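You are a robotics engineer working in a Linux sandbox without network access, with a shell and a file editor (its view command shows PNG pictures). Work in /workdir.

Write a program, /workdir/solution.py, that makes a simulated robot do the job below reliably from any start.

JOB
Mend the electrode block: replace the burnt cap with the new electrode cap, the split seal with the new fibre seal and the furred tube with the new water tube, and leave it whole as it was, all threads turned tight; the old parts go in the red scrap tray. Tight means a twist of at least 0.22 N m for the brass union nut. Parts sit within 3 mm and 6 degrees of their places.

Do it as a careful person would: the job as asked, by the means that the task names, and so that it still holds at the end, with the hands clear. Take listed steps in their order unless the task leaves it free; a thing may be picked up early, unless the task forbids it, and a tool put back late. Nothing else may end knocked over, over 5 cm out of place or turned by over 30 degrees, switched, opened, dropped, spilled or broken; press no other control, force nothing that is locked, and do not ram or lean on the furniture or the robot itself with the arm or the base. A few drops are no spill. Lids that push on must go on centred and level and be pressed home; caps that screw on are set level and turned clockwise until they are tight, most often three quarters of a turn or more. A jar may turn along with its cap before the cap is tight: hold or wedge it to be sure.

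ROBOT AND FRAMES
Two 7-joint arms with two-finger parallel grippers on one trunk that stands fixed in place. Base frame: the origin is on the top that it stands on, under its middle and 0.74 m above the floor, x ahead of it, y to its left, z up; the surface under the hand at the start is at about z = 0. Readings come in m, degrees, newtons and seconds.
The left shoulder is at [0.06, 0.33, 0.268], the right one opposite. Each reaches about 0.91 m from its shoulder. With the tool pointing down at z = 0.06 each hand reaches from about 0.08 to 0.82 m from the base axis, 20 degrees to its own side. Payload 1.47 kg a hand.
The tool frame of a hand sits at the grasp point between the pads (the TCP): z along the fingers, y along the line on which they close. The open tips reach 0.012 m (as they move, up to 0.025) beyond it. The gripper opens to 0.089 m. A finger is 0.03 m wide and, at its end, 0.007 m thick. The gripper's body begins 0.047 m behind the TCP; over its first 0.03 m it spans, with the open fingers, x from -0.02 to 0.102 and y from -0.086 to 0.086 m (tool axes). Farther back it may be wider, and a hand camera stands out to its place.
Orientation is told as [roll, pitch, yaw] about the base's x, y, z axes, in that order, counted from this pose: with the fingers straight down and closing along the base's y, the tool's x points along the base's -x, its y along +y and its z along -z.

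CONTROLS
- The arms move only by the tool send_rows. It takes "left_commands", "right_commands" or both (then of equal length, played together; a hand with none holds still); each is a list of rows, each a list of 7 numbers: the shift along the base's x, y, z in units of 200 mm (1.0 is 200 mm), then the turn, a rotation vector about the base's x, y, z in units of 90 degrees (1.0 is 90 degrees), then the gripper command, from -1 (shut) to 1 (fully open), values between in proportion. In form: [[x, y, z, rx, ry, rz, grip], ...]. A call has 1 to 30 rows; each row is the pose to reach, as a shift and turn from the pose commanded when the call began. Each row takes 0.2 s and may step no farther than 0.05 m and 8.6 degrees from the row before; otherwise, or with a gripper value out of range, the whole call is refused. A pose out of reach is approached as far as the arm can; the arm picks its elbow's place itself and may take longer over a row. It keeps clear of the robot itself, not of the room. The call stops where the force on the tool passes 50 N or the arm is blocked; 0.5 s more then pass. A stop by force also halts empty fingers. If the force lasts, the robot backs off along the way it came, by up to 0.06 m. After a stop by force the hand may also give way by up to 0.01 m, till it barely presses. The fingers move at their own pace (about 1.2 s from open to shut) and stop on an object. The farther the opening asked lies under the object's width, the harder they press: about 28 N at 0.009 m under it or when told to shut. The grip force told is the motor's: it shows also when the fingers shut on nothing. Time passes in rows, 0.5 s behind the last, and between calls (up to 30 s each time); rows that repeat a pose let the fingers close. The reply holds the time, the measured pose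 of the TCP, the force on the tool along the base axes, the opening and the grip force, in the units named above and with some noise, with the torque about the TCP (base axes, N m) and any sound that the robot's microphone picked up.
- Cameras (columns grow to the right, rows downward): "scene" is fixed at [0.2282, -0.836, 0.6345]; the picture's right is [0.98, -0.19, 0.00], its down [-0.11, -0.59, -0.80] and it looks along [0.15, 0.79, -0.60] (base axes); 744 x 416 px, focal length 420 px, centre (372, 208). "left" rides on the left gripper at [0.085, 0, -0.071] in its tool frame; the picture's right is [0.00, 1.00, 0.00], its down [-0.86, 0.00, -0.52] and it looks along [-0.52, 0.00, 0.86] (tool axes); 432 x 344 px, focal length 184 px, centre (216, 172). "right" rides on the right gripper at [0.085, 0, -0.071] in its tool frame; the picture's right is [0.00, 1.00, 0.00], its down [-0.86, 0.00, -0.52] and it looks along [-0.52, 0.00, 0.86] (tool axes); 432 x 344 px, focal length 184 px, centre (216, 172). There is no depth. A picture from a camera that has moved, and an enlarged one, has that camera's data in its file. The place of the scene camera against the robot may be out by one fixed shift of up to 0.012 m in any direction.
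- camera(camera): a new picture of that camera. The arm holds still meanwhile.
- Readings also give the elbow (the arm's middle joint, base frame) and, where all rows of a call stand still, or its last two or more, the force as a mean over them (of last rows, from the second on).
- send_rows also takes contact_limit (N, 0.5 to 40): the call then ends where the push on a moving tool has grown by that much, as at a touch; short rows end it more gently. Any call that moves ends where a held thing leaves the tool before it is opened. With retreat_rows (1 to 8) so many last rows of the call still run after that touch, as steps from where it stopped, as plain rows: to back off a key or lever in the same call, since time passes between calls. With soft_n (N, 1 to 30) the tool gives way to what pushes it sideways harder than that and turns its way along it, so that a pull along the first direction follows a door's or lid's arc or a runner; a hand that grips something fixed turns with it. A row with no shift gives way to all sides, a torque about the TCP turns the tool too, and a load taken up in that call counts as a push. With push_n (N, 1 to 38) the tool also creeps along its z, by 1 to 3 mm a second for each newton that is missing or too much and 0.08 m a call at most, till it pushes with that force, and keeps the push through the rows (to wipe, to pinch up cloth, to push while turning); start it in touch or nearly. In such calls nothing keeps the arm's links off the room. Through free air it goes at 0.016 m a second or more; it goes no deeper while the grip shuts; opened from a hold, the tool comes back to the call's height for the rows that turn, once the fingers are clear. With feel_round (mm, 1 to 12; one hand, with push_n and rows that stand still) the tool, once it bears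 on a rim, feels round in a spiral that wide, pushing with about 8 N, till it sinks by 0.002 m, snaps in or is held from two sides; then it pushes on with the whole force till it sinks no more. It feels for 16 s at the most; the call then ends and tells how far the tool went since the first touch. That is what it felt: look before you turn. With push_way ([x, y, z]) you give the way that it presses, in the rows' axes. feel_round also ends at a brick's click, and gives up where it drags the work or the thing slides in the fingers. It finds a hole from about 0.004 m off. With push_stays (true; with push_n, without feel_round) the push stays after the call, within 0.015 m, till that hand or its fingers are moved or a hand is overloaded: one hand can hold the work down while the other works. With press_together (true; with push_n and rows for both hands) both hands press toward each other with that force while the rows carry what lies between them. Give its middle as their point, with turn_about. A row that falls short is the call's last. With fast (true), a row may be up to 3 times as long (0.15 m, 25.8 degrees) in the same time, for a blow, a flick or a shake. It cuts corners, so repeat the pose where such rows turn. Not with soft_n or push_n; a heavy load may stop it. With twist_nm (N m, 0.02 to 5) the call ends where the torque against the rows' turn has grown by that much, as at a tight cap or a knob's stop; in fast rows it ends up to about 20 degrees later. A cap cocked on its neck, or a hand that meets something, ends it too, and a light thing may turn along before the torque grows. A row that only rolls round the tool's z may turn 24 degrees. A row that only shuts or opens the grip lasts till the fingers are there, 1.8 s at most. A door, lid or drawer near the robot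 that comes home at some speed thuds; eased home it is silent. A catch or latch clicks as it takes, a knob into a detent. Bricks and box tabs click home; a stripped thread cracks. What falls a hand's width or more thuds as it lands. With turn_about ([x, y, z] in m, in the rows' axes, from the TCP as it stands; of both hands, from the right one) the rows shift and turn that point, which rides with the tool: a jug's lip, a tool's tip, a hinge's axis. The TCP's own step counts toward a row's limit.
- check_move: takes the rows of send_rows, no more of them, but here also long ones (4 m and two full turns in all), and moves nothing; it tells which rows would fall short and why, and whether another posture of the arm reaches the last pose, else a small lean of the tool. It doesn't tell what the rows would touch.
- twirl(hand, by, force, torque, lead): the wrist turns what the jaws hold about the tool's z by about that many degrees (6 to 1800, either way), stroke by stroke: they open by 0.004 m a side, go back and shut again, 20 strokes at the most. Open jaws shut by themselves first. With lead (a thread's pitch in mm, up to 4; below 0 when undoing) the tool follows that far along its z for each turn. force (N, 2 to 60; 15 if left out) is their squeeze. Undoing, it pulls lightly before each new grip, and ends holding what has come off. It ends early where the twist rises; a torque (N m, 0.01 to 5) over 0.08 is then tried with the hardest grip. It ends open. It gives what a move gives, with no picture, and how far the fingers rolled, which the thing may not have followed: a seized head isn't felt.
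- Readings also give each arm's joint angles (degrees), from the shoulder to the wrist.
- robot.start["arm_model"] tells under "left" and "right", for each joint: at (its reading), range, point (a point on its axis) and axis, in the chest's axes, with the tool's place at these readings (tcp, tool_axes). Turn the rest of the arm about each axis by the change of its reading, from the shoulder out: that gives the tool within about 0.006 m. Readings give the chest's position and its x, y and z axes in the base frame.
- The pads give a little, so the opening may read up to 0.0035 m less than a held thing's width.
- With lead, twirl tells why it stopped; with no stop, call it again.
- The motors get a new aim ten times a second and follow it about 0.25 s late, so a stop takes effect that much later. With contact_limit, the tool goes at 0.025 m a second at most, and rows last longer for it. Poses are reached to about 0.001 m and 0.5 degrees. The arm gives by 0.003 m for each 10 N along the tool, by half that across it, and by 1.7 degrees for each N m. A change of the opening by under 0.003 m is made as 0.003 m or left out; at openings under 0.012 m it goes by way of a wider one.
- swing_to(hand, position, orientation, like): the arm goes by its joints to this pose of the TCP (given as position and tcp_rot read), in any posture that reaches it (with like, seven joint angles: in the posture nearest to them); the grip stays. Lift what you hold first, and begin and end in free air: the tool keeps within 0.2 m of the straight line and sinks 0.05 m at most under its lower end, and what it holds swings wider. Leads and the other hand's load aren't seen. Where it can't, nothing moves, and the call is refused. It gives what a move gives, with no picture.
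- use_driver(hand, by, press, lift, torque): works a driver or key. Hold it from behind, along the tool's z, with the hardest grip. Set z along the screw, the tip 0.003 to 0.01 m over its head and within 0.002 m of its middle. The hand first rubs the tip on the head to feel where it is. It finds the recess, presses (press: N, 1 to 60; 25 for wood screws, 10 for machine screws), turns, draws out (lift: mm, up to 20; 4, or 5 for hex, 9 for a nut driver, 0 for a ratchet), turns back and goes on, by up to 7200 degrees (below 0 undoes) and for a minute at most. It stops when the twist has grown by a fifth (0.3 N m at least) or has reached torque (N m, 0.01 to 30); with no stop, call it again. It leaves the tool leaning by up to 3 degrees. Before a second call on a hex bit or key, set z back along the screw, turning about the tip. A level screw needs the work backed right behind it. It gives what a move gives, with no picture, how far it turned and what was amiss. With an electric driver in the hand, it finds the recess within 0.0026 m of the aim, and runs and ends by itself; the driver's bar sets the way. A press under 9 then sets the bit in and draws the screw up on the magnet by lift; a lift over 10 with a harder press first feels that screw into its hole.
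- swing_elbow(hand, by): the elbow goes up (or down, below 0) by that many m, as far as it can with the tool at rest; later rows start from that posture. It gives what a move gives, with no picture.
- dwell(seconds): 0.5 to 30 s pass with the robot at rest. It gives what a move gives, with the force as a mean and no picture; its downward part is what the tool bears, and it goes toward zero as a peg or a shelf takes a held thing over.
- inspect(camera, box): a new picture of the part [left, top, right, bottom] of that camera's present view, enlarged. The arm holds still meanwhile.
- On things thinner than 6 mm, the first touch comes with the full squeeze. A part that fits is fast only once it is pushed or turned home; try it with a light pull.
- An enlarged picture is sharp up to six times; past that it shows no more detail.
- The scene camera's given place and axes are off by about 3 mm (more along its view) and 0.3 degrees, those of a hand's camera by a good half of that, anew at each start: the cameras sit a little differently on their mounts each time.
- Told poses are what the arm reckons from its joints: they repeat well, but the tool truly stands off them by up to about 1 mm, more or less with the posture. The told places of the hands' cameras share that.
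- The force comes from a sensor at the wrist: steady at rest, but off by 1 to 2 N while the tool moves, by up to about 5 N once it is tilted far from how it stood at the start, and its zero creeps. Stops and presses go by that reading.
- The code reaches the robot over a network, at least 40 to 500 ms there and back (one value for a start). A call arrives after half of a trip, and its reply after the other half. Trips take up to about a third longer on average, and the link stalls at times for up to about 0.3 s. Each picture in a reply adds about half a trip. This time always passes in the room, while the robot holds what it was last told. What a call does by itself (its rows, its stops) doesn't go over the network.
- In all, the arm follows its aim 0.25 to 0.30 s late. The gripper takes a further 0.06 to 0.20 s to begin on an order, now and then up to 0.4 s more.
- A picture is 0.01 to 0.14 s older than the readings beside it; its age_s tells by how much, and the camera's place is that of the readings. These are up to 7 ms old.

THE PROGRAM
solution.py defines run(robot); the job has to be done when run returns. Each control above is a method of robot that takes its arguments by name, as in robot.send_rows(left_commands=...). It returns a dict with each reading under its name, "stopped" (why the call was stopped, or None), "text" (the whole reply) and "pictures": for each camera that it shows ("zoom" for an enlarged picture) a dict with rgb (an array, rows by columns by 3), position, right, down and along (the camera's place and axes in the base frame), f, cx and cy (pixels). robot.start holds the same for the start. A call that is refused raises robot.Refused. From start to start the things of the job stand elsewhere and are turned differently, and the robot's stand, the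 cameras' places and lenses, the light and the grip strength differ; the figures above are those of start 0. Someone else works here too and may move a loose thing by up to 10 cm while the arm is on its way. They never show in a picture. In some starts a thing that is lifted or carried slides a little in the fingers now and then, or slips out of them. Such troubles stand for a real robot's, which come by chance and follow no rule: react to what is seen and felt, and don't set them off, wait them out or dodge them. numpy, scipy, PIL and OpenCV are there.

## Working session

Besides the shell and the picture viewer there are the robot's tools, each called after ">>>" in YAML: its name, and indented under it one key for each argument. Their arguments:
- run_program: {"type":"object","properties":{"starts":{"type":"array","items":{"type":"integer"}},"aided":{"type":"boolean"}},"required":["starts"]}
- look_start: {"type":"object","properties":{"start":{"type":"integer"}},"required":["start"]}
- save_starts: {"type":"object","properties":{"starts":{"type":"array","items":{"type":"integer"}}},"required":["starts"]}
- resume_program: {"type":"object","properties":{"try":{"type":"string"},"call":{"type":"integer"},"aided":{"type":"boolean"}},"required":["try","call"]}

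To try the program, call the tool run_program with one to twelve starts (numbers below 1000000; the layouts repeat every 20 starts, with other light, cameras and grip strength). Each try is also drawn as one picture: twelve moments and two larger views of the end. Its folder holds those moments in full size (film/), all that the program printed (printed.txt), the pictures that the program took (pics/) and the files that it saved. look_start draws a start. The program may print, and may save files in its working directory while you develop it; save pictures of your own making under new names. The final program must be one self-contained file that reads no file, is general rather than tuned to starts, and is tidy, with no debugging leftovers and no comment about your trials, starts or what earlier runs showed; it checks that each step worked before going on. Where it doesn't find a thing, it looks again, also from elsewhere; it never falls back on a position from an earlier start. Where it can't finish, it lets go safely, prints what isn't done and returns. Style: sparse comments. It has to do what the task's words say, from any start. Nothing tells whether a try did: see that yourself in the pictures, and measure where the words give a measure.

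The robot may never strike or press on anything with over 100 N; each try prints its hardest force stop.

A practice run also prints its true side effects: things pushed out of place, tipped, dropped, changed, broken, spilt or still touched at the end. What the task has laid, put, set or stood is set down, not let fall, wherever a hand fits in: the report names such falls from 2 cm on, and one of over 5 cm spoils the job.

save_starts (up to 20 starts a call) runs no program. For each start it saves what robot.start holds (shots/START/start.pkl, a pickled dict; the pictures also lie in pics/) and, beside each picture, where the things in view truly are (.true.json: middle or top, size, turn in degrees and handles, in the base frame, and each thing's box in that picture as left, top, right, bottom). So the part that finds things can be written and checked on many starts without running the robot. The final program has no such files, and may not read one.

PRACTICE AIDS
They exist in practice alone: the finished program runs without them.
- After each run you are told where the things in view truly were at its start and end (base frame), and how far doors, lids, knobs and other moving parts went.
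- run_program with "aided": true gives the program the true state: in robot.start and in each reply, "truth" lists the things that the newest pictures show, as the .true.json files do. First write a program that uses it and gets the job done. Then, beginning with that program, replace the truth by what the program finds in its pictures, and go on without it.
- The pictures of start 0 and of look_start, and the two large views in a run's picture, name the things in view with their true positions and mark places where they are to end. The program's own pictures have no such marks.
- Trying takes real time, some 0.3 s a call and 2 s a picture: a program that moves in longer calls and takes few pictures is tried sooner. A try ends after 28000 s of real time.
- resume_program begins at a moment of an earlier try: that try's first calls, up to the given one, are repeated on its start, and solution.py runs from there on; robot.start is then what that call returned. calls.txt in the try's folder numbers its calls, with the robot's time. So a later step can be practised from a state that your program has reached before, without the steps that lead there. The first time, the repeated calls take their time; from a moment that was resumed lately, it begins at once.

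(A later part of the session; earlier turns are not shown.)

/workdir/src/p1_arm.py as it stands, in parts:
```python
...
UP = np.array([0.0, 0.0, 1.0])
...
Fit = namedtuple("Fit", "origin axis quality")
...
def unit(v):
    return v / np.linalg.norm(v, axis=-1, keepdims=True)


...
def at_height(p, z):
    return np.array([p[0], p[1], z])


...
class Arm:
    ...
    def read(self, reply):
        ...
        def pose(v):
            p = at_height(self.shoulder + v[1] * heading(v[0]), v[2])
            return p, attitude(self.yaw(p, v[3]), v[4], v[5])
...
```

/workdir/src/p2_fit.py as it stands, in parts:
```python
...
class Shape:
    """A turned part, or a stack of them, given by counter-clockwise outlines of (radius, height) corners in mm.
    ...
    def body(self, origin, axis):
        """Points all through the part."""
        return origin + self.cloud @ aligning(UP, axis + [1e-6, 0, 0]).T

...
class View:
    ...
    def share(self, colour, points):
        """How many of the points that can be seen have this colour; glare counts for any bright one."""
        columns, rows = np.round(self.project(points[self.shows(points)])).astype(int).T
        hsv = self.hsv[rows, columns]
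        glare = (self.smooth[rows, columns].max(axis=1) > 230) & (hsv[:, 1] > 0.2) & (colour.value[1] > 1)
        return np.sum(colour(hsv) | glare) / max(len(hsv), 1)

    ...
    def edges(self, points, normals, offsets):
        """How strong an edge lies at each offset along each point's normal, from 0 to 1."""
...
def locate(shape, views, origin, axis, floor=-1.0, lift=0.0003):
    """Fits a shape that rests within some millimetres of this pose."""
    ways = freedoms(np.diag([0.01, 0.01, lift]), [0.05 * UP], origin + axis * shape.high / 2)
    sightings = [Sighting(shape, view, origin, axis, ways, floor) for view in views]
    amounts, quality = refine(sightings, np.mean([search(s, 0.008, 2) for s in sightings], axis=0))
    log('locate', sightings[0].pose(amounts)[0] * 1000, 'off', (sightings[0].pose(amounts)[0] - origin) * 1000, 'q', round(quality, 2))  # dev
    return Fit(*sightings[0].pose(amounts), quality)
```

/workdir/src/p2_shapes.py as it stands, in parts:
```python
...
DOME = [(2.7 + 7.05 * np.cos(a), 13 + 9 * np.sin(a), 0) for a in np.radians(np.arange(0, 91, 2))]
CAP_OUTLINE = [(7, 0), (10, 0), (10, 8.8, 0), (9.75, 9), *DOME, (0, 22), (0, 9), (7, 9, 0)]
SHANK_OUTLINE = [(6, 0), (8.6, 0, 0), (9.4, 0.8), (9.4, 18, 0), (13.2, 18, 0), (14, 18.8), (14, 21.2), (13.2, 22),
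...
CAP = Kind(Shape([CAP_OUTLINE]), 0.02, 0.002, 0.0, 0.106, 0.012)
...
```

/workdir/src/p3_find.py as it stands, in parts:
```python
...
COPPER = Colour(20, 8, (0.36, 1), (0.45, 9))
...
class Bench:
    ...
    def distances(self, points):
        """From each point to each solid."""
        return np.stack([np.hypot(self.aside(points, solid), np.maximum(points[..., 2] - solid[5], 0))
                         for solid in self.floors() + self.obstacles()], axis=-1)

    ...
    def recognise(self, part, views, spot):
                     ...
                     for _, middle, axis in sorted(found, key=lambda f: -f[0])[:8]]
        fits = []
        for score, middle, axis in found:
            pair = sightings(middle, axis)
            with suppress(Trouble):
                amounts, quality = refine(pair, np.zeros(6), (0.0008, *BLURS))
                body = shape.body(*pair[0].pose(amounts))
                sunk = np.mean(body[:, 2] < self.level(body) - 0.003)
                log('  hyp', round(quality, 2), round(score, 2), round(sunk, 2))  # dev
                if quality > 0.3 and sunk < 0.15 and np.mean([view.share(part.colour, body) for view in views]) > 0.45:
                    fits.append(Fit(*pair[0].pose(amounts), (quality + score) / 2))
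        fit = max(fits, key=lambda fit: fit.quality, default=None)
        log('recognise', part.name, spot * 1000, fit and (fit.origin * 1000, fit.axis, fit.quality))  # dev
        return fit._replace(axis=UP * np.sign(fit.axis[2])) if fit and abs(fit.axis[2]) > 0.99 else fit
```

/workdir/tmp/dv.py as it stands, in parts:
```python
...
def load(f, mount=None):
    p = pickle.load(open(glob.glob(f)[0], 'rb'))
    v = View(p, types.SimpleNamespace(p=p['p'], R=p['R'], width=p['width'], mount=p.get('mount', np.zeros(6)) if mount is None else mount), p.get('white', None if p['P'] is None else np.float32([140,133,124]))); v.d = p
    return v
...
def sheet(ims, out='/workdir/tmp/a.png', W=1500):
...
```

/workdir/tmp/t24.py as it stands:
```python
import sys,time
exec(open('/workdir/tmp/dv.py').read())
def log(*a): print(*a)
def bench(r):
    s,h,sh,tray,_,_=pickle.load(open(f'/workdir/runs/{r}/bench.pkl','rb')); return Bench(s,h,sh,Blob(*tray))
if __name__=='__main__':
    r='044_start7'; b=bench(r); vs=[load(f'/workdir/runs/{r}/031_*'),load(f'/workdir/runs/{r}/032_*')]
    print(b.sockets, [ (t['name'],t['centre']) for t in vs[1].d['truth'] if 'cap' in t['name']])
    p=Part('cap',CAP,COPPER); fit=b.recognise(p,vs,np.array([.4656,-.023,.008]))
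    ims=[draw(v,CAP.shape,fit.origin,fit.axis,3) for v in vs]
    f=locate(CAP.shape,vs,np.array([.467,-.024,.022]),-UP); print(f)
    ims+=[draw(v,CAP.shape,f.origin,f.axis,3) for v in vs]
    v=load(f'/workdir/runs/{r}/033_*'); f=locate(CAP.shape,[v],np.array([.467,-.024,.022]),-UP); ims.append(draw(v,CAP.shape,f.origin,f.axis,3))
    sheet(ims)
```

```bash
cd /workdir && cp -r src keep/src_v7 && cat tmp/dv.py tmp/show.py && ls runs | tail -20 && ls runs/044_start7 | head -50 | tr '\n' ' '
```

```text
import pickle, glob, types, sys
exec(open('/workdir/src/p1_arm.py').read()); exec(open('/workdir/src/p2_fit.py').read()); exec(open('/workdir/src/p2_shapes.py').read()); exec(open('/workdir/src/p3_find.py').read())
np.set_printoptions(precision=2, suppress=True, linewidth=160)
def load(f, mount=None):
    p = pickle.load(open(glob.glob(f)[0], 'rb'))
    v = View(p, types.SimpleNamespace(p=p['p'], R=p['R'], width=p['width'], mount=p.get('mount', np.zeros(6)) if mount is None else mount), p.get('white', None if p['P'] is None else np.float32([140,133,124]))); v.d = p
    return v
def draw(v, shape, o, a, k=2, pad=0.004):
    P, N = shape.contour(o, a, v.eye); P = P[v.shows(P)]
    u = v.project(P)
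    im = cv2.resize(v.rgb[..., ::-1], None, fx=k, fy=k, interpolation=cv2.INTER_CUBIC)
    im = np.clip(255 * (im / 255.) ** 0.7, 0, 255).astype(np.uint8)
    for x, y in (u + 0.5) * k - 0.5: cv2.circle(im, (int(round(x)), int(round(y))), 1 if k > 2 else 0, (0, 255, 0), -1)
    lo = np.maximum((u.min(0) - 12) * k, 0).astype(int); hi = ((u.max(0) + 12) * k).astype(int)
    return im[lo[1]:hi[1], lo[0]:hi[0]]
def sheet(ims, out='/workdir/tmp/a.png', W=1500):
    rows = [[]]
    for i in ims:
        if sum(j.shape[1] for j in rows[-1]) + i.shape[1] > W and rows[-1]: rows.append([])
        rows[-1].append(i)
    R = []
    for r in rows:
        H = max(i.shape[0] for i in r); r = np.hstack([np.pad(i, ((0, H - i.shape[0]), (0, 0), (0, 0))) for i in r])
        R.append(np.pad(r, ((0, 0), (0, max(0, W - r.shape[1])), (0, 0)))[:, :W])
    cv2.imwrite(out, np.vstack(R))
import sys,pickle,cv2,numpy as np
out,cols,w=sys.argv[1],int(sys.argv[2]),int(sys.argv[3])
ims=[]
for f in sys.argv[4:]:
    i=pickle.load(open(f,'rb'))['rgb'][...,::-1].copy(); i=cv2.resize(i,(w,int(w*344/432)),interpolation=cv2.INTER_AREA)
    cv2.putText(i,f.split('/')[-1][:-4],(3,12),0,0.4,(0,255,0),1); ims.append(i)
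while len(ims)%cols: ims.append(np.zeros_like(ims[0]))
cv2.imwrite(out,np.vstack([np.hstack(ims[k:k+cols]) for k in range(0,len(ims),cols)]))
040_start43
040_start44
040_start45
040_start46
041_start46
042_start47
042_start48
042_start49
042_start50
042_start51
042_start52
042_start53
042_start54
043_start52
044_start2
044_start3
044_start4
044_start5
044_start7
044_start9
000_view_from.pkl 001_view_from.pkl 002_view_from.pkl 003_view_from.pkl 004_view_from.pkl 005_view_from.pkl 006_both_sides.pkl 007_both_sides.pkl 008_both_sides.pkl 009_both_sides.pkl 010_confirm.pkl 011_scrap.pkl 012_scrap.pkl 013_both_sides.pkl 014_both_sides.pkl 015_both_sides.pkl 016_both_sides.pkl 017_both_sides.pkl 018_both_sides.pkl 019_both_sides.pkl 020_both_sides.pkl 021_confirm.pkl 022_both_sides.pkl 023_both_sides.pkl 024_confirm.pkl 025_catch.pkl 026_both_sides.pkl 027_both_sides.pkl 028_leads.pkl 029_view_from.pkl 030_view_from.pkl 031_both_sides.pkl 032_both_sides.pkl 033_confirm.pkl 034_regard.pkl 035_regard.pkl 036_regard.pkl 037_regard.pkl 038_regard.pkl 039_regard.pkl 040_regard.pkl 041_regard.pkl 042_regard.pkl 043_regard.pkl 044_regard.pkl 045_regard.pkl 046_regard.pkl 047_regard.pkl 048_regard.pkl bench.pkl 
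```

```bash
cd /workdir && cat > tmp/t26.py <<'E'
exec(open('/workdir/tmp/dv.py').read())
def log(*a): pass
r='044_start7'; vs=[load(f'/workdir/runs/{r}/{k}_*') for k in ('021','024','031','032','033')]
ims=[]
for v in vs:
    im=v.rgb[...,::-1]; ims.append(cv2.resize(np.clip(255*(im/255.)**.7,0,255).astype(np.uint8),(500,398)))
sheet(ims)
E
python tmp/t26.py
```

```text
(no output)
```

View /workdir/tmp/a.png

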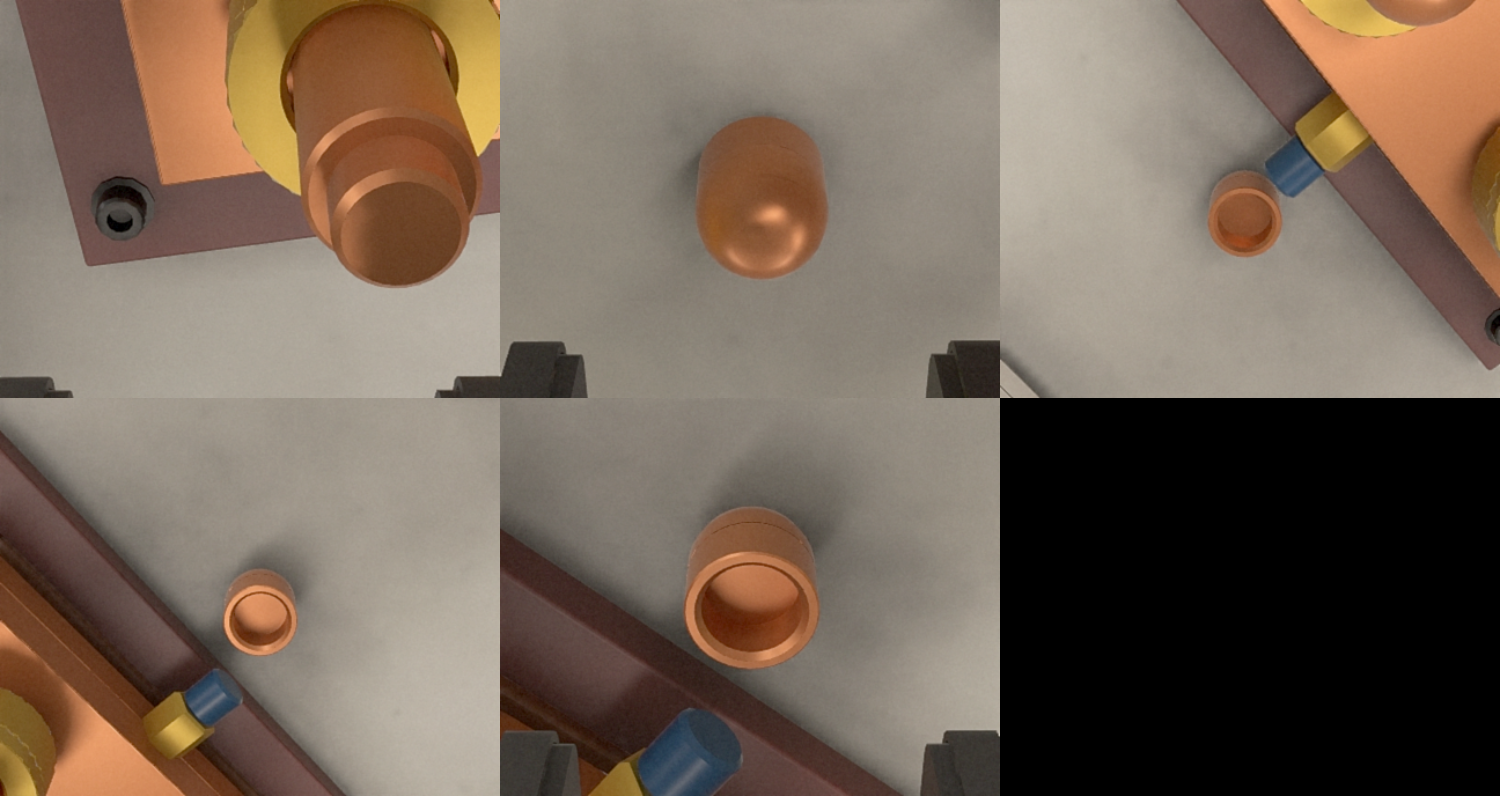

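```bash
cd /workdir && cat > tmp/t27.py <<'E'
exec(open('/workdir/tmp/dv.py').read())
def log(*a): pass
def mk(g): return Shape([[(7.3,.8),(8.4,0),(10,0),(10,g-.2,0),(9.75,g),*[d for d in DOME if d[1]>g],(0,22),(0,8.5),(7.2,8.5)]])
def scan(vs,fits,rs,hs,half):
    out=[]
    for r in rs:
        for h in hs:
            tot=[]
            for v,f in zip(vs,fits):
                toeye=unit((v.eye-f.origin)*[1,1,0]); side=np.cross(UP,toeye)
                a=np.radians(np.linspace(*half,40)); out_=np.outer(np.cos(a),toeye)+np.outer(np.sin(a),side)
                P=f.origin+f.axis*h/1000+out_*r/1000; T=np.cross(UP,out_); N=unit(np.cross(T,v.eye-P))
                tot.append(v.edges(P,N,np.arange(-20,21)*0.00008)[:,20].mean())
            out.append((np.mean(tot),r,h))
    print([tuple(np.round(o,3).tolist()) for o in sorted(out)[::-1][:5]])
r='044_start7'
vs=[load(f'/workdir/runs/{r}/{k}_*') for k in ('033',)]
fits=[locate(mk(9),[v],np.array([.4673,-.0248,.022]),-UP) for v in vs]; print([(f.origin*1000,f.quality) for f in fits])
scan(vs,fits,[10],np.arange(7,16,.2),(-50,50))
ups=[]
for d in sorted(glob.glob('/workdir/runs/042_start*')):
    for f in sorted(glob.glob(d+'/*_confirm.pkl'))[1:4]:
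        v=load(f)
        if abs(v.d['P'][2]-.011)<.001 and v.share(COPPER,CAP.shape.body(at_height(v.d['P'],0),UP))>.7: ups.append(v);break
for g in (9,11,12):
    fits=[locate(mk(g),[v],at_height(v.d['P'],0),UP) for v in ups]; print(g,[round(f.quality,2) for f in fits])
scan(ups,fits,[10],np.arange(5,16,.2),(-50,50))
E
python tmp/t27.py
```

```text
[(array([467.17, -25.01,  22.09]), 0.7664473684210527)]
[(0.131, 10.0, 15.0), (0.13, 10.0, 14.8), (0.126, 10.0, 14.6), (0.125, 10.0, 15.2), (0.122, 10.0, 14.4)]
9 [0.86, 0.84, 0.82, 0.8, 0.86, 0.84, 0.84, 0.77]
11 [0.84, 0.74, 0.76, 0.8, 0.72, 0.8, 0.74, 0.72]
12 [0.79, 0.7, 0.73, 0.79, 0.75, 0.78, 0.72, 0.71]
[(0.032, 10.0, 9.4), (0.028, 10.0, 9.2), (0.026, 10.0, 9.6), (0.024, 10.0, 10.0), (0.023, 10.0, 9.8)]
```

```bash
cd /workdir && python - <<'E'
import re
p='src/p2_shapes.py'; s=open(p).read()
s=s.replace("CAP_OUTLINE = [(7, 0), (10, 0), (10, 8.8, 0), (9.75, 9), *DOME, (0, 22), (0, 9), (7, 9, 0)]","CAP_OUTLINE = [(7.3, 0.8), (8.4, 0), (10, 0), (10, 8.8, 0), (9.75, 9), *DOME, (0, 22), (0, 8.5), (7.2, 8.5)]")
open(p,'w').write(s)
p='src/p3_find.py'; s=open(p).read()
s=s.replace("""                log('  hyp', round(quality, 2), round(score, 2), round(sunk, 2))  # dev
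                if quality > 0.3 and sunk < 0.15 and np.mean([view.share(part.colour, body) for view in views]) > 0.45:
                    fits.append(Fit(*pair[0].pose(amounts), (quality + score) / 2))
""","""                afloat = min(self.distances(body).min(), body[:, 2].min()) > 0.004
                log('  hyp', round(quality, 2), round(score, 2), round(sunk, 2), afloat, pair[0].pose(amounts)[1])  # dev
                if quality > 0.3 and sunk < 0.15 and np.mean([view.share(part.colour, body) for view in views]) > 0.45:
                    fits.append(Fit(*pair[0].pose(amounts), (quality + score) / 2 - 0.1 * afloat))
""")
open(p,'w').write(s)
E
python tmp/t24.py 2>&1 | cut -c1-200; grep -n "c4[4-9][0-9]\|c5[0-2][0-9]" runs/044_start4/log.txt | grep -v hyp | cut -c1-230 | head -40
```

```text
[[ 0.4   0.    0.  ]
 [ 0.4  -0.07  0.  ]
 [ 0.4  -0.14  0.  ]
 [ 0.4  -0.21  0.  ]] [('electrode cap', [0.468, -0.025, 0.011]), ('electrode cap', [0.4, -0.065, 0.117]), ('electrode cap', [0.4, -0.135, 0.117]), ('electrode cap', [0.4, -0.205, 0.117]), ('burnt cap
  hyp 0.47 1.25 0.0 False [-0.1  -0.11  0.99]
  hyp 0.7 1.17 0.0 False [ 0.01 -0.01 -1.  ]
  hyp 0.38 1.09 0.0 False [0.65 0.65 0.4 ]
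  hyp 0.28 1.07 0.0 False [0.86 0.48 0.17]
  hyp 0.29 1.08 0.0 False [-0.75 -0.64 -0.14]
  hyp 0.28 1.08 0.0 False [ 0.65  0.75 -0.09]
  hyp 0.2 1.01 0.0 False [ 0.62 -0.78 -0.07]
  hyp 0.22 1.04 0.0 False [ 0.4  -0.91 -0.06]
recognise cap [465.6 -23.    8. ] (array([467.34, -24.68,  21.47]), array([ 0.01, -0.01, -1.  ]), np.float64(0.931862874664496))
locate [467.36 -24.69  21.57] off [ 0.36 -0.69 -0.43] q 0.67
Fit(origin=array([ 0.47, -0.02,  0.02]), axis=array([ 0.,  0., -1.]), quality=0.666083916083916)
locate [467.17 -25.01  22.09] off [ 0.17 -1.01  0.09] q 0.77
261:[955s c442 p94] locate [350.1  -87.11  47.81] off [-0.89 -0.93  0.21] q 0.48
262:[955s c442 p94]    colour shank 1.0
263:[962s c445 p94] grip shank 0.0194 27.7 [0. 0. 1.] [39.95  0.    0.  ]
264:[968s c448 p95] regard shank was [-0.11 -0.   60.69] [-0.1  0. ] seen [ 0.04 -0.88 60.06] [-0.41 -0.24] q [0.58 0.24 0.22 0.1  0.5  0.45]
265:[974s c451 p95] insert shank None [0.07 0.2  0.84]
266:[986s c458 p96] worn? split seal 0.008602150537634409 0.7032258064516129
267:[986s c458 p96] worn? furred tube 0.7844827586206896 0.017241379310344827
268:[988s c460 p97] locate [349.25 -84.55  29.64] off [-1.75  1.63  0.04] q 0.77
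269:[988s c460 p97]    colour furred tube 0.95
270:[994s c463 p97] grip furred tube 0.0076 28.2 [0. 0. 1.] [-30.04   0.     0.  ]
271:[1001s c466 p97] send_rows ['heard: thud']
272:[1005s c468 p97] SLIP furred tube [ 290.63 -237.78  155.74] 0.0 22.8
281:[1016s c476 p101] recognise furred tube [ 290.43 -237.97    4.  ] (array([ 297.76, -256.19,    4.96]), array([0.32, 0.91, 0.28]), np.float64(0.942308427186878))
282:[1023s c479 p102] locate [ 297.73 -256.27    4.83] off [-0.03 -0.08 -0.13] q 0.84
283:[1023s c479 p102]    colour furred tube 0.89
284:[1023s c479 p102] NOTE take furred tube [ 306. -233.   12.] [0.32 0.91 0.28] [67.  0.  0.]
285:[1030s c483 p102] grip furred tube 0.0076 28.4 [0.32 0.91 0.28] [66.58  0.    0.  ]
286:[1041s c487 p103] send_rows ['right hand out of reach, approached as far as the arm can: row 11 (row 11: joint 2, 4 at its end (1 is at the shoulder); short by 0.021 m and 0.0 degrees)']
287:[1041s c487 p103] NOTE short [ 250.1 -270.    75.1] [ 248.93 -269.93   53.68] [  49.9 -115.4  -85.1  181.1  -81.5  102.9   -2.3]
288:[1048s c490 p103] send_rows ['right hand out of reach, approached as far as the arm can: row 7 (row 7: joint 2, 4 at its end (1 is at the shoulder); short by 0.017 m and 0.0 degrees)']
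289:[1059s c495 p104] send_rows ['right hand out of reach, approached as far as the arm can: row 11 (row 11: joint 2, 4 at its end (1 is at the shoulder); short by 0.019 m and 0.0 degrees)']
290:[1059s c495 p104] NOTE short [ 249.5 -269.4   73.3] [ 248.92 -269.58   53.67] [  50.  -115.5  -85.8  181.2  -82.2  103.2   -1.6]
291:[1066s c498 p104] send_rows ['right hand out of reach, approached as far as the arm can: row 7 (row 7: joint 2, 4 at its end (1 is at the shoulder); short by 0.017 m and 0.0 degrees)']
292:[1076s c503 p105] send_rows ['right hand out of reach, approached as far as the arm can: row 11 (row 11: joint 2, 4 at its end (1 is at the shoulder); short by 0.017 m and 0.0 degrees)']
293:[1076s c503 p105] NOTE short [ 250.2 -270.5   71.1] [ 249.06 -270.09   53.68] [  49.4 -115.2  -86.7  181.2  -83.1  103.    -2.4]
294:[1083s c506 p105] send_rows ['right hand out of reach, approached as far as the arm can: row 7 (row 7: joint 2, 4 at its end (1 is at the shoulder); short by 0.019 m and 0.0 degrees)']
295:[1093s c511 p106] send_rows ['right hand out of reach, approached as far as the arm can: row 11 (row 11: joint 2, 4 at its end (1 is at the shoulder); short by 0.016 m and 0.0 degrees)']
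296:[1093s c511 p106] NOTE short [ 250.2 -269.7   70.4] [ 249.15 -269.94   53.67] [  49.  -115.2  -87.5  181.2  -83.3  102.9   -2.8]
297:[1100s c514 p106] send_rows ['right hand out of reach, approached as far as the arm can: row 7 (row 7: joint 2, 4 at its end (1 is at the shoulder); short by 0.017 m and 0.0 degrees)']
298:[1110s c519 p107] send_rows ['right hand out of reach, approached as far as the arm can: row 11 (row 11: joint 2, 4 at its end (1 is at the shoulder); short by 0.017 m and 0.0 degrees)']
299:[1110s c519 p107] NOTE short [ 250.1 -270.1   71.1] [ 249.15 -270.06   53.67] [  49.  -115.4  -87.1  181.2  -83.1  103.    -2.7]
300:[1118s c522 p107] send_rows ['right hand out of reach, approached as far as the arm can: row 7 (row 7: joint 2, 4 at its end (1 is at the shoulder); short by 0.017 m and 0.0 degrees)']
301:[1125s c524 p107] send_rows ['heard: thud', 'stopped in row 27 (right hand): the held thing left the tool; the commanded pose is now the measured one']
```

```bash
cd /workdir && grep -v hyp runs/044_start3/log.txt | awk -F'[ c]' '{print}' | grep -n "c1[0-4][0-9] " | cut -c1-200 | head -24; ls runs/044_start3 | sed -n 30,45p | tr '\n' ' '; sed -n '/^10[89] \|^11[0-9] /p' runs/044_start3/moves.txt | cut -c1-220
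```

```text
30:[165s c100 p29] undo 0 [ 2.8  0.7 -1. ] [ 0.03 -0.03 -0.03] 0.0372 [ 40.1   8.5   0.8 131.6  -0.4  40.  150.7]
31:[173s c102 p29] undo 1 [2.2 1.1 0.2] [ 0.04 -0.02 -0.03] 0.038 [ 37.2   8.1   3.8 131.7  -1.2  40.1 151. ]
32:[181s c104 p29] undo 2 [ 2.4  0.9 -0.5] [ 0.    0.   -0.03] 0.0376 [ 35.6   8.    5.4 131.6  -1.4  40.4 151. ]
33:[190s c106 p29] undo 3 [ 0.9  2.1 -0.2] [ 0.01 -0.03  0.02] 0.0372 [ 34.5   7.7   6.6 131.9  -2.   40.3 151.6]
34:[198s c111 p29] SLIP nut [385.48  33.11 151.4 ] 0.0 22.8
35:[206s c115 p31] locate [399.13  39.15  60.43] off [-0.44  4.41  0.01] q 0.2
36:[206s c115 p31]    colour nut 0.27
37:[210s c119 p33] recognise nut [385.43  33.21  81.  ] (array([371.46,   7.91,  55.9 ]), array([0.98, 0.  , 0.22]), np.float64(0.5173064805925301))
38:[220s c122 p34] locate [365.74   7.31  55.88] off [-5.72 -0.6  -0.02] q 0.28
39:[220s c122 p34]    colour nut 0.0
40:[274s c149 p45] recognise nut [631.67 287.43   8.17] None
029_confirm.pkl 030_catch.pkl 031_confirm.pkl 032_both_sides.pkl 033_both_sides.pkl 034_confirm.pkl 035_leads.pkl 036_view_from.pkl 037_view_from.pkl 038_view_from.pkl 039_view_from.pkl 040_view_from.pkl 041_view_from.pkl 042_view_from.pkl 043_view_from.pkl 044_both_sides.pkl 108 192.9 l send<follow<follow<travel (6, ([-6.81, -0.9 , 84.2 ])) {} -> [393.   34.2 187.5] [  0.4  -0.4 -87. ] F [-0.2  0.1 -1. ] w 0.0372 28.2 j [ 34  -2   7 127   0  55 134] 
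109 193.9 l send<follow<follow<travel (2, ([-7.29, -1.08, -1.1 ])) {} -> [385.2  33.3 185.8] [   0.4   -0.4 -102.2] F [-0.2  0.  -0.1] w 0.0496 0.0 j [ 35  -3   7 128   1  55 120] 
110 195.5 l send<jaws<follow<travel (1, ([0., 0., 0.])) {} -> [385.3  33.4 185.8] [   0.4   -0.4 -102.1] F [-0.2  0.1 -0.2] w 0.0 22.5 j [ 35  -3   7 128   1  55 120] 
111 197.6 r catch<attempt<persist<transfer dwell {'seconds': 1.5} -> [ 220.7 -674.7  330.1] [  -0.1    0.  -125. ] F [-0.2  0.3  0. ] w 0.0316 0.0 j [ -62  -19   -3  119   -1   80 -119] 
113 199.3 l send<jaws<catch<attempt (1, ([0., 0., 0.])) {} -> [385.2  33.4 185.8] [   0.4   -0.4 -102.1] F [-0.3  0.1 -0.2] w 0.0492 0.1 j [ 35  -3   7 128   1  55 120] 
114 206.1 l send<follow<follow<travel (29, ([ 14.37,   1.34, -30.38])) {} -> [399.7  34.7 155. ] [ 0.   0.1 43.8] F [-0.1  0.1 -0.1] w 0.0544 0.0 j [ 34   2   6 128   0  51 -95] 
116 207.3 l send<follow<follow<move (2, ([-14.27,  -1.49,  23.  ])) {} -> [385.8  33.1 178.7] [-0.1  0.1 47.6] F [-0.2 -0.1 -0.1] w 0.0604 0.0 j [ 35  -2   7 128   0  54 -90] 
118 209.7 l send<roll<both_sides<examine (8, ([-0.,  0.,  0.])) {} -> [386.3  33.  177.8] [   0.3   -0.1 -131.9] F [-0.1  0.1 -0.2] w 0.0604 0.1 j [ 30  -2  12 128   1  54  90] 
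```

```bash
cd /workdir && python tmp/show.py tmp/a.png 3 480 runs/044_start3/03[0-5]_*.pkl
```

```text
(no output)
```

View /workdir/tmp/a.png

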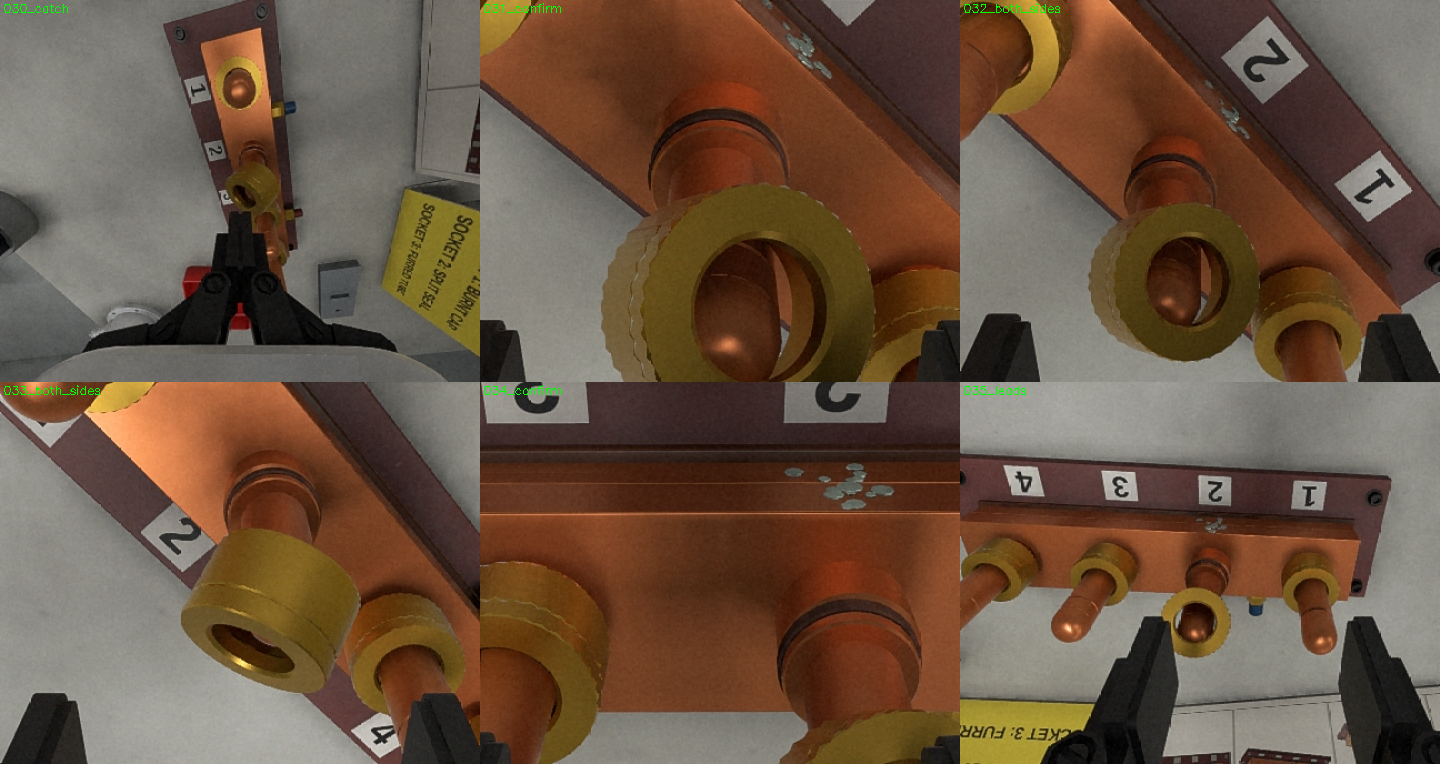

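```bash
cd /workdir && grep -v hyp runs/044_start9/log.txt | sed -n 5,50p | cut -c1-170; ls runs/044_start9 | sed -n 10,30p | tr '\n' ' '; python tmp/show.py tmp/a.png 3 480 runs/044_start9/01[2-7]_*.pkl
```

```text
[58s c29 p10] grip burnt cap 0.0196 28.2 [0. 0. 1.] [-7.99  0.    0.  ]
[60s c30 p10] send_rows ['heard: pop']
[66s c32 p10] send_rows ['heard: thud']
[70s c34 p10] SLIP burnt cap [ 394.61 -316.95  192.55] 0.0 22.9
[79s c42 p14] recognise burnt cap [ 394.51 -317.01   14.  ] None
[94s c50 p18] recognise burnt cap [ 322.66 -259.81    8.12] (array([ 311.28, -261.54,   14.15]), array([ 0.98,  0.15, -0.14]), np.float64(0.8239417109224532))
[101s c52 p19] locate [ 309.95 -261.72   14.16] off [-1.32 -0.18  0.01] q 0.73
[101s c52 p19]    colour burnt cap 0.52
[101s c52 p19] NOTE take burnt cap [ 321. -260.   13.] [ 0.98  0.16 -0.14] [-170.    0.    0.]
[107s c57 p19] grip burnt cap 0.0 22.6 [ 0.98  0.16 -0.14] [-170.01    0.      0.  ]
[117s c64 p22] recognise burnt cap [ 320.7  -259.99   14.  ] (array([ 310.68, -261.56,   14.4 ]), array([ 0.99,  0.14, -0.06]), np.float64(0.7908891089937904))
[124s c67 p23] locate [ 311.12 -261.37   14.29] off [ 0.44  0.19 -0.1 ] q 0.73
[124s c67 p23]    colour burnt cap 0.45
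[124s c67 p23] NOTE take burnt cap [ 322. -260.   14.] [ 0.99  0.16 -0.06] [-175.    0.    0.]
[128s c70 p23] grip burnt cap 0.0 23.0 [ 0.99  0.16 -0.06] [-175.02    0.      0.  ]
[138s c77 p26] recognise burnt cap [ 321.96 -259.65   14.  ] (array([ 311.34, -261.46,   14.32]), array([ 0.98,  0.16, -0.14]), np.float64(0.8231383572077502))
[145s c80 p27] locate [ 310.83 -261.71   14.33] off [-0.51 -0.25  0.01] q 0.69
[145s c80 p27]    colour burnt cap 0.54
[145s c80 p27] NOTE take burnt cap [ 322. -260.   13.] [ 0.98  0.16 -0.14] [-155.    0.    0.]
[149s c83 p27] grip burnt cap 0.0 22.4 [ 0.98  0.16 -0.14] [-154.97    0.      0.  ]
[160s c90 p30] recognise burnt cap [ 321.58 -260.     14.  ] (array([ 311.31, -261.45,   15.51]), array([ 0.97,  0.16, -0.15]), np.float64(0.8155227576519226))
[165s c92 p31] locate [ 311.27 -261.48   15.41] off [-0.04 -0.03 -0.1 ] q 0.8
[165s c92 p31]    colour burnt cap 0.46
[165s c92 p31] NOTE take burnt cap [ 322. -260.   14.] [ 0.97  0.16 -0.15] [175.   0.   0.]
[171s c97 p31] grip burnt cap 0.0 22.2 [ 0.97  0.16 -0.15] [175.03   0.     0.  ]
[182s c104 p34] recognise burnt cap [ 321.99 -259.67   14.  ] (array([ 311.14, -261.34,   14.63]), array([ 0.98,  0.15, -0.14]), np.float64(0.8152969871643113))
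[188s c106 p35] locate [ 311.   -261.75   14.64] off [-0.14 -0.41  0.01] q 0.67
[188s c106 p35]    colour burnt cap 0.52
[188s c106 p35] NOTE take burnt cap [ 322. -260.   13.] [ 0.98  0.15 -0.14] [-155.    0.    0.]
[192s c109 p35] grip burnt cap 0.0 22.1 [ 0.98  0.15 -0.14] [-154.96    0.      0.  ]
[212s c122 p39] calibrate left [399.98  35.56  -0.08] [ 0.95  0.69 -2.05] [0.11 0.06 0.01] 0.64
[217s c126 p41] locate [400.23 105.77  -0.89] off [-0.68  0.21 -0.89] q 0.39
[222s c130 p43] recognise new cap [548.53 -94.75   8.07] (array([547.04, -95.3 ,  -1.41]), array([-0.  , -0.02,  1.  ]), np.float64(0.906026856097386))
[229s c133 p44] locate [548.2  -95.04  -1.34] off [1.16 0.26 0.07] q 0.6
[229s c133 p44]    colour new cap 1.0
[235s c137 p44] grip new cap 0.0196 28.0 [0. 0. 1.] [8.87 0.   0.  ]
[240s c140 p45] regard new cap was [-0.21 -0.   27.64] [-0.2  0. ] seen [ 0.01  0.46 27.27] [-0.19 -0.03] q [0.97 0.92 0.41 0.41 0.89 0.45]
[246s c145 p45] insert new cap None [ 0.14 -0.22  1.22]
[253s c149 p45] send_rows ['heard: snap']
[253s c149 p45] press [-0.3  0.6 21.1] [-0.23  0.23  0.59]
[256s c152 p46] locate [400.56 105.71 105.21] off [ 0.33 -0.06  0.1 ] q 0.73
[256s c152 p46]    colour new cap 1.0
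[258s c154 p47] locate [532.67 281.43  18.12] off [ 2.16 -0.65  0.12] q 1.0
[264s c158 p49] locate [399.99  35.7   -0.07] off [ 0.01  0.14 -0.07] q 0.67
[271s c160 p50] locate [400.04  35.55  53.79] off [ 0.05 -0.15 -0.14] q 0.57
[271s c160 p50]    colour nut 0.67
009_both_sides.pkl 010_confirm.pkl 011_catch.pkl 012_examine.pkl 013_both_sides.pkl 014_both_sides.pkl 015_leads.pkl 016_examine.pkl 017_both_sides.pkl 018_both_sides.pkl 019_confirm.pkl 020_examine.pkl 021_both_sides.pkl 022_both_sides.pkl 023_confirm.pkl 024_examine.pkl 025_both_sides.pkl 026_both_sides.pkl 027_confirm.pkl 028_examine.pkl 029_both_sides.pkl 
```

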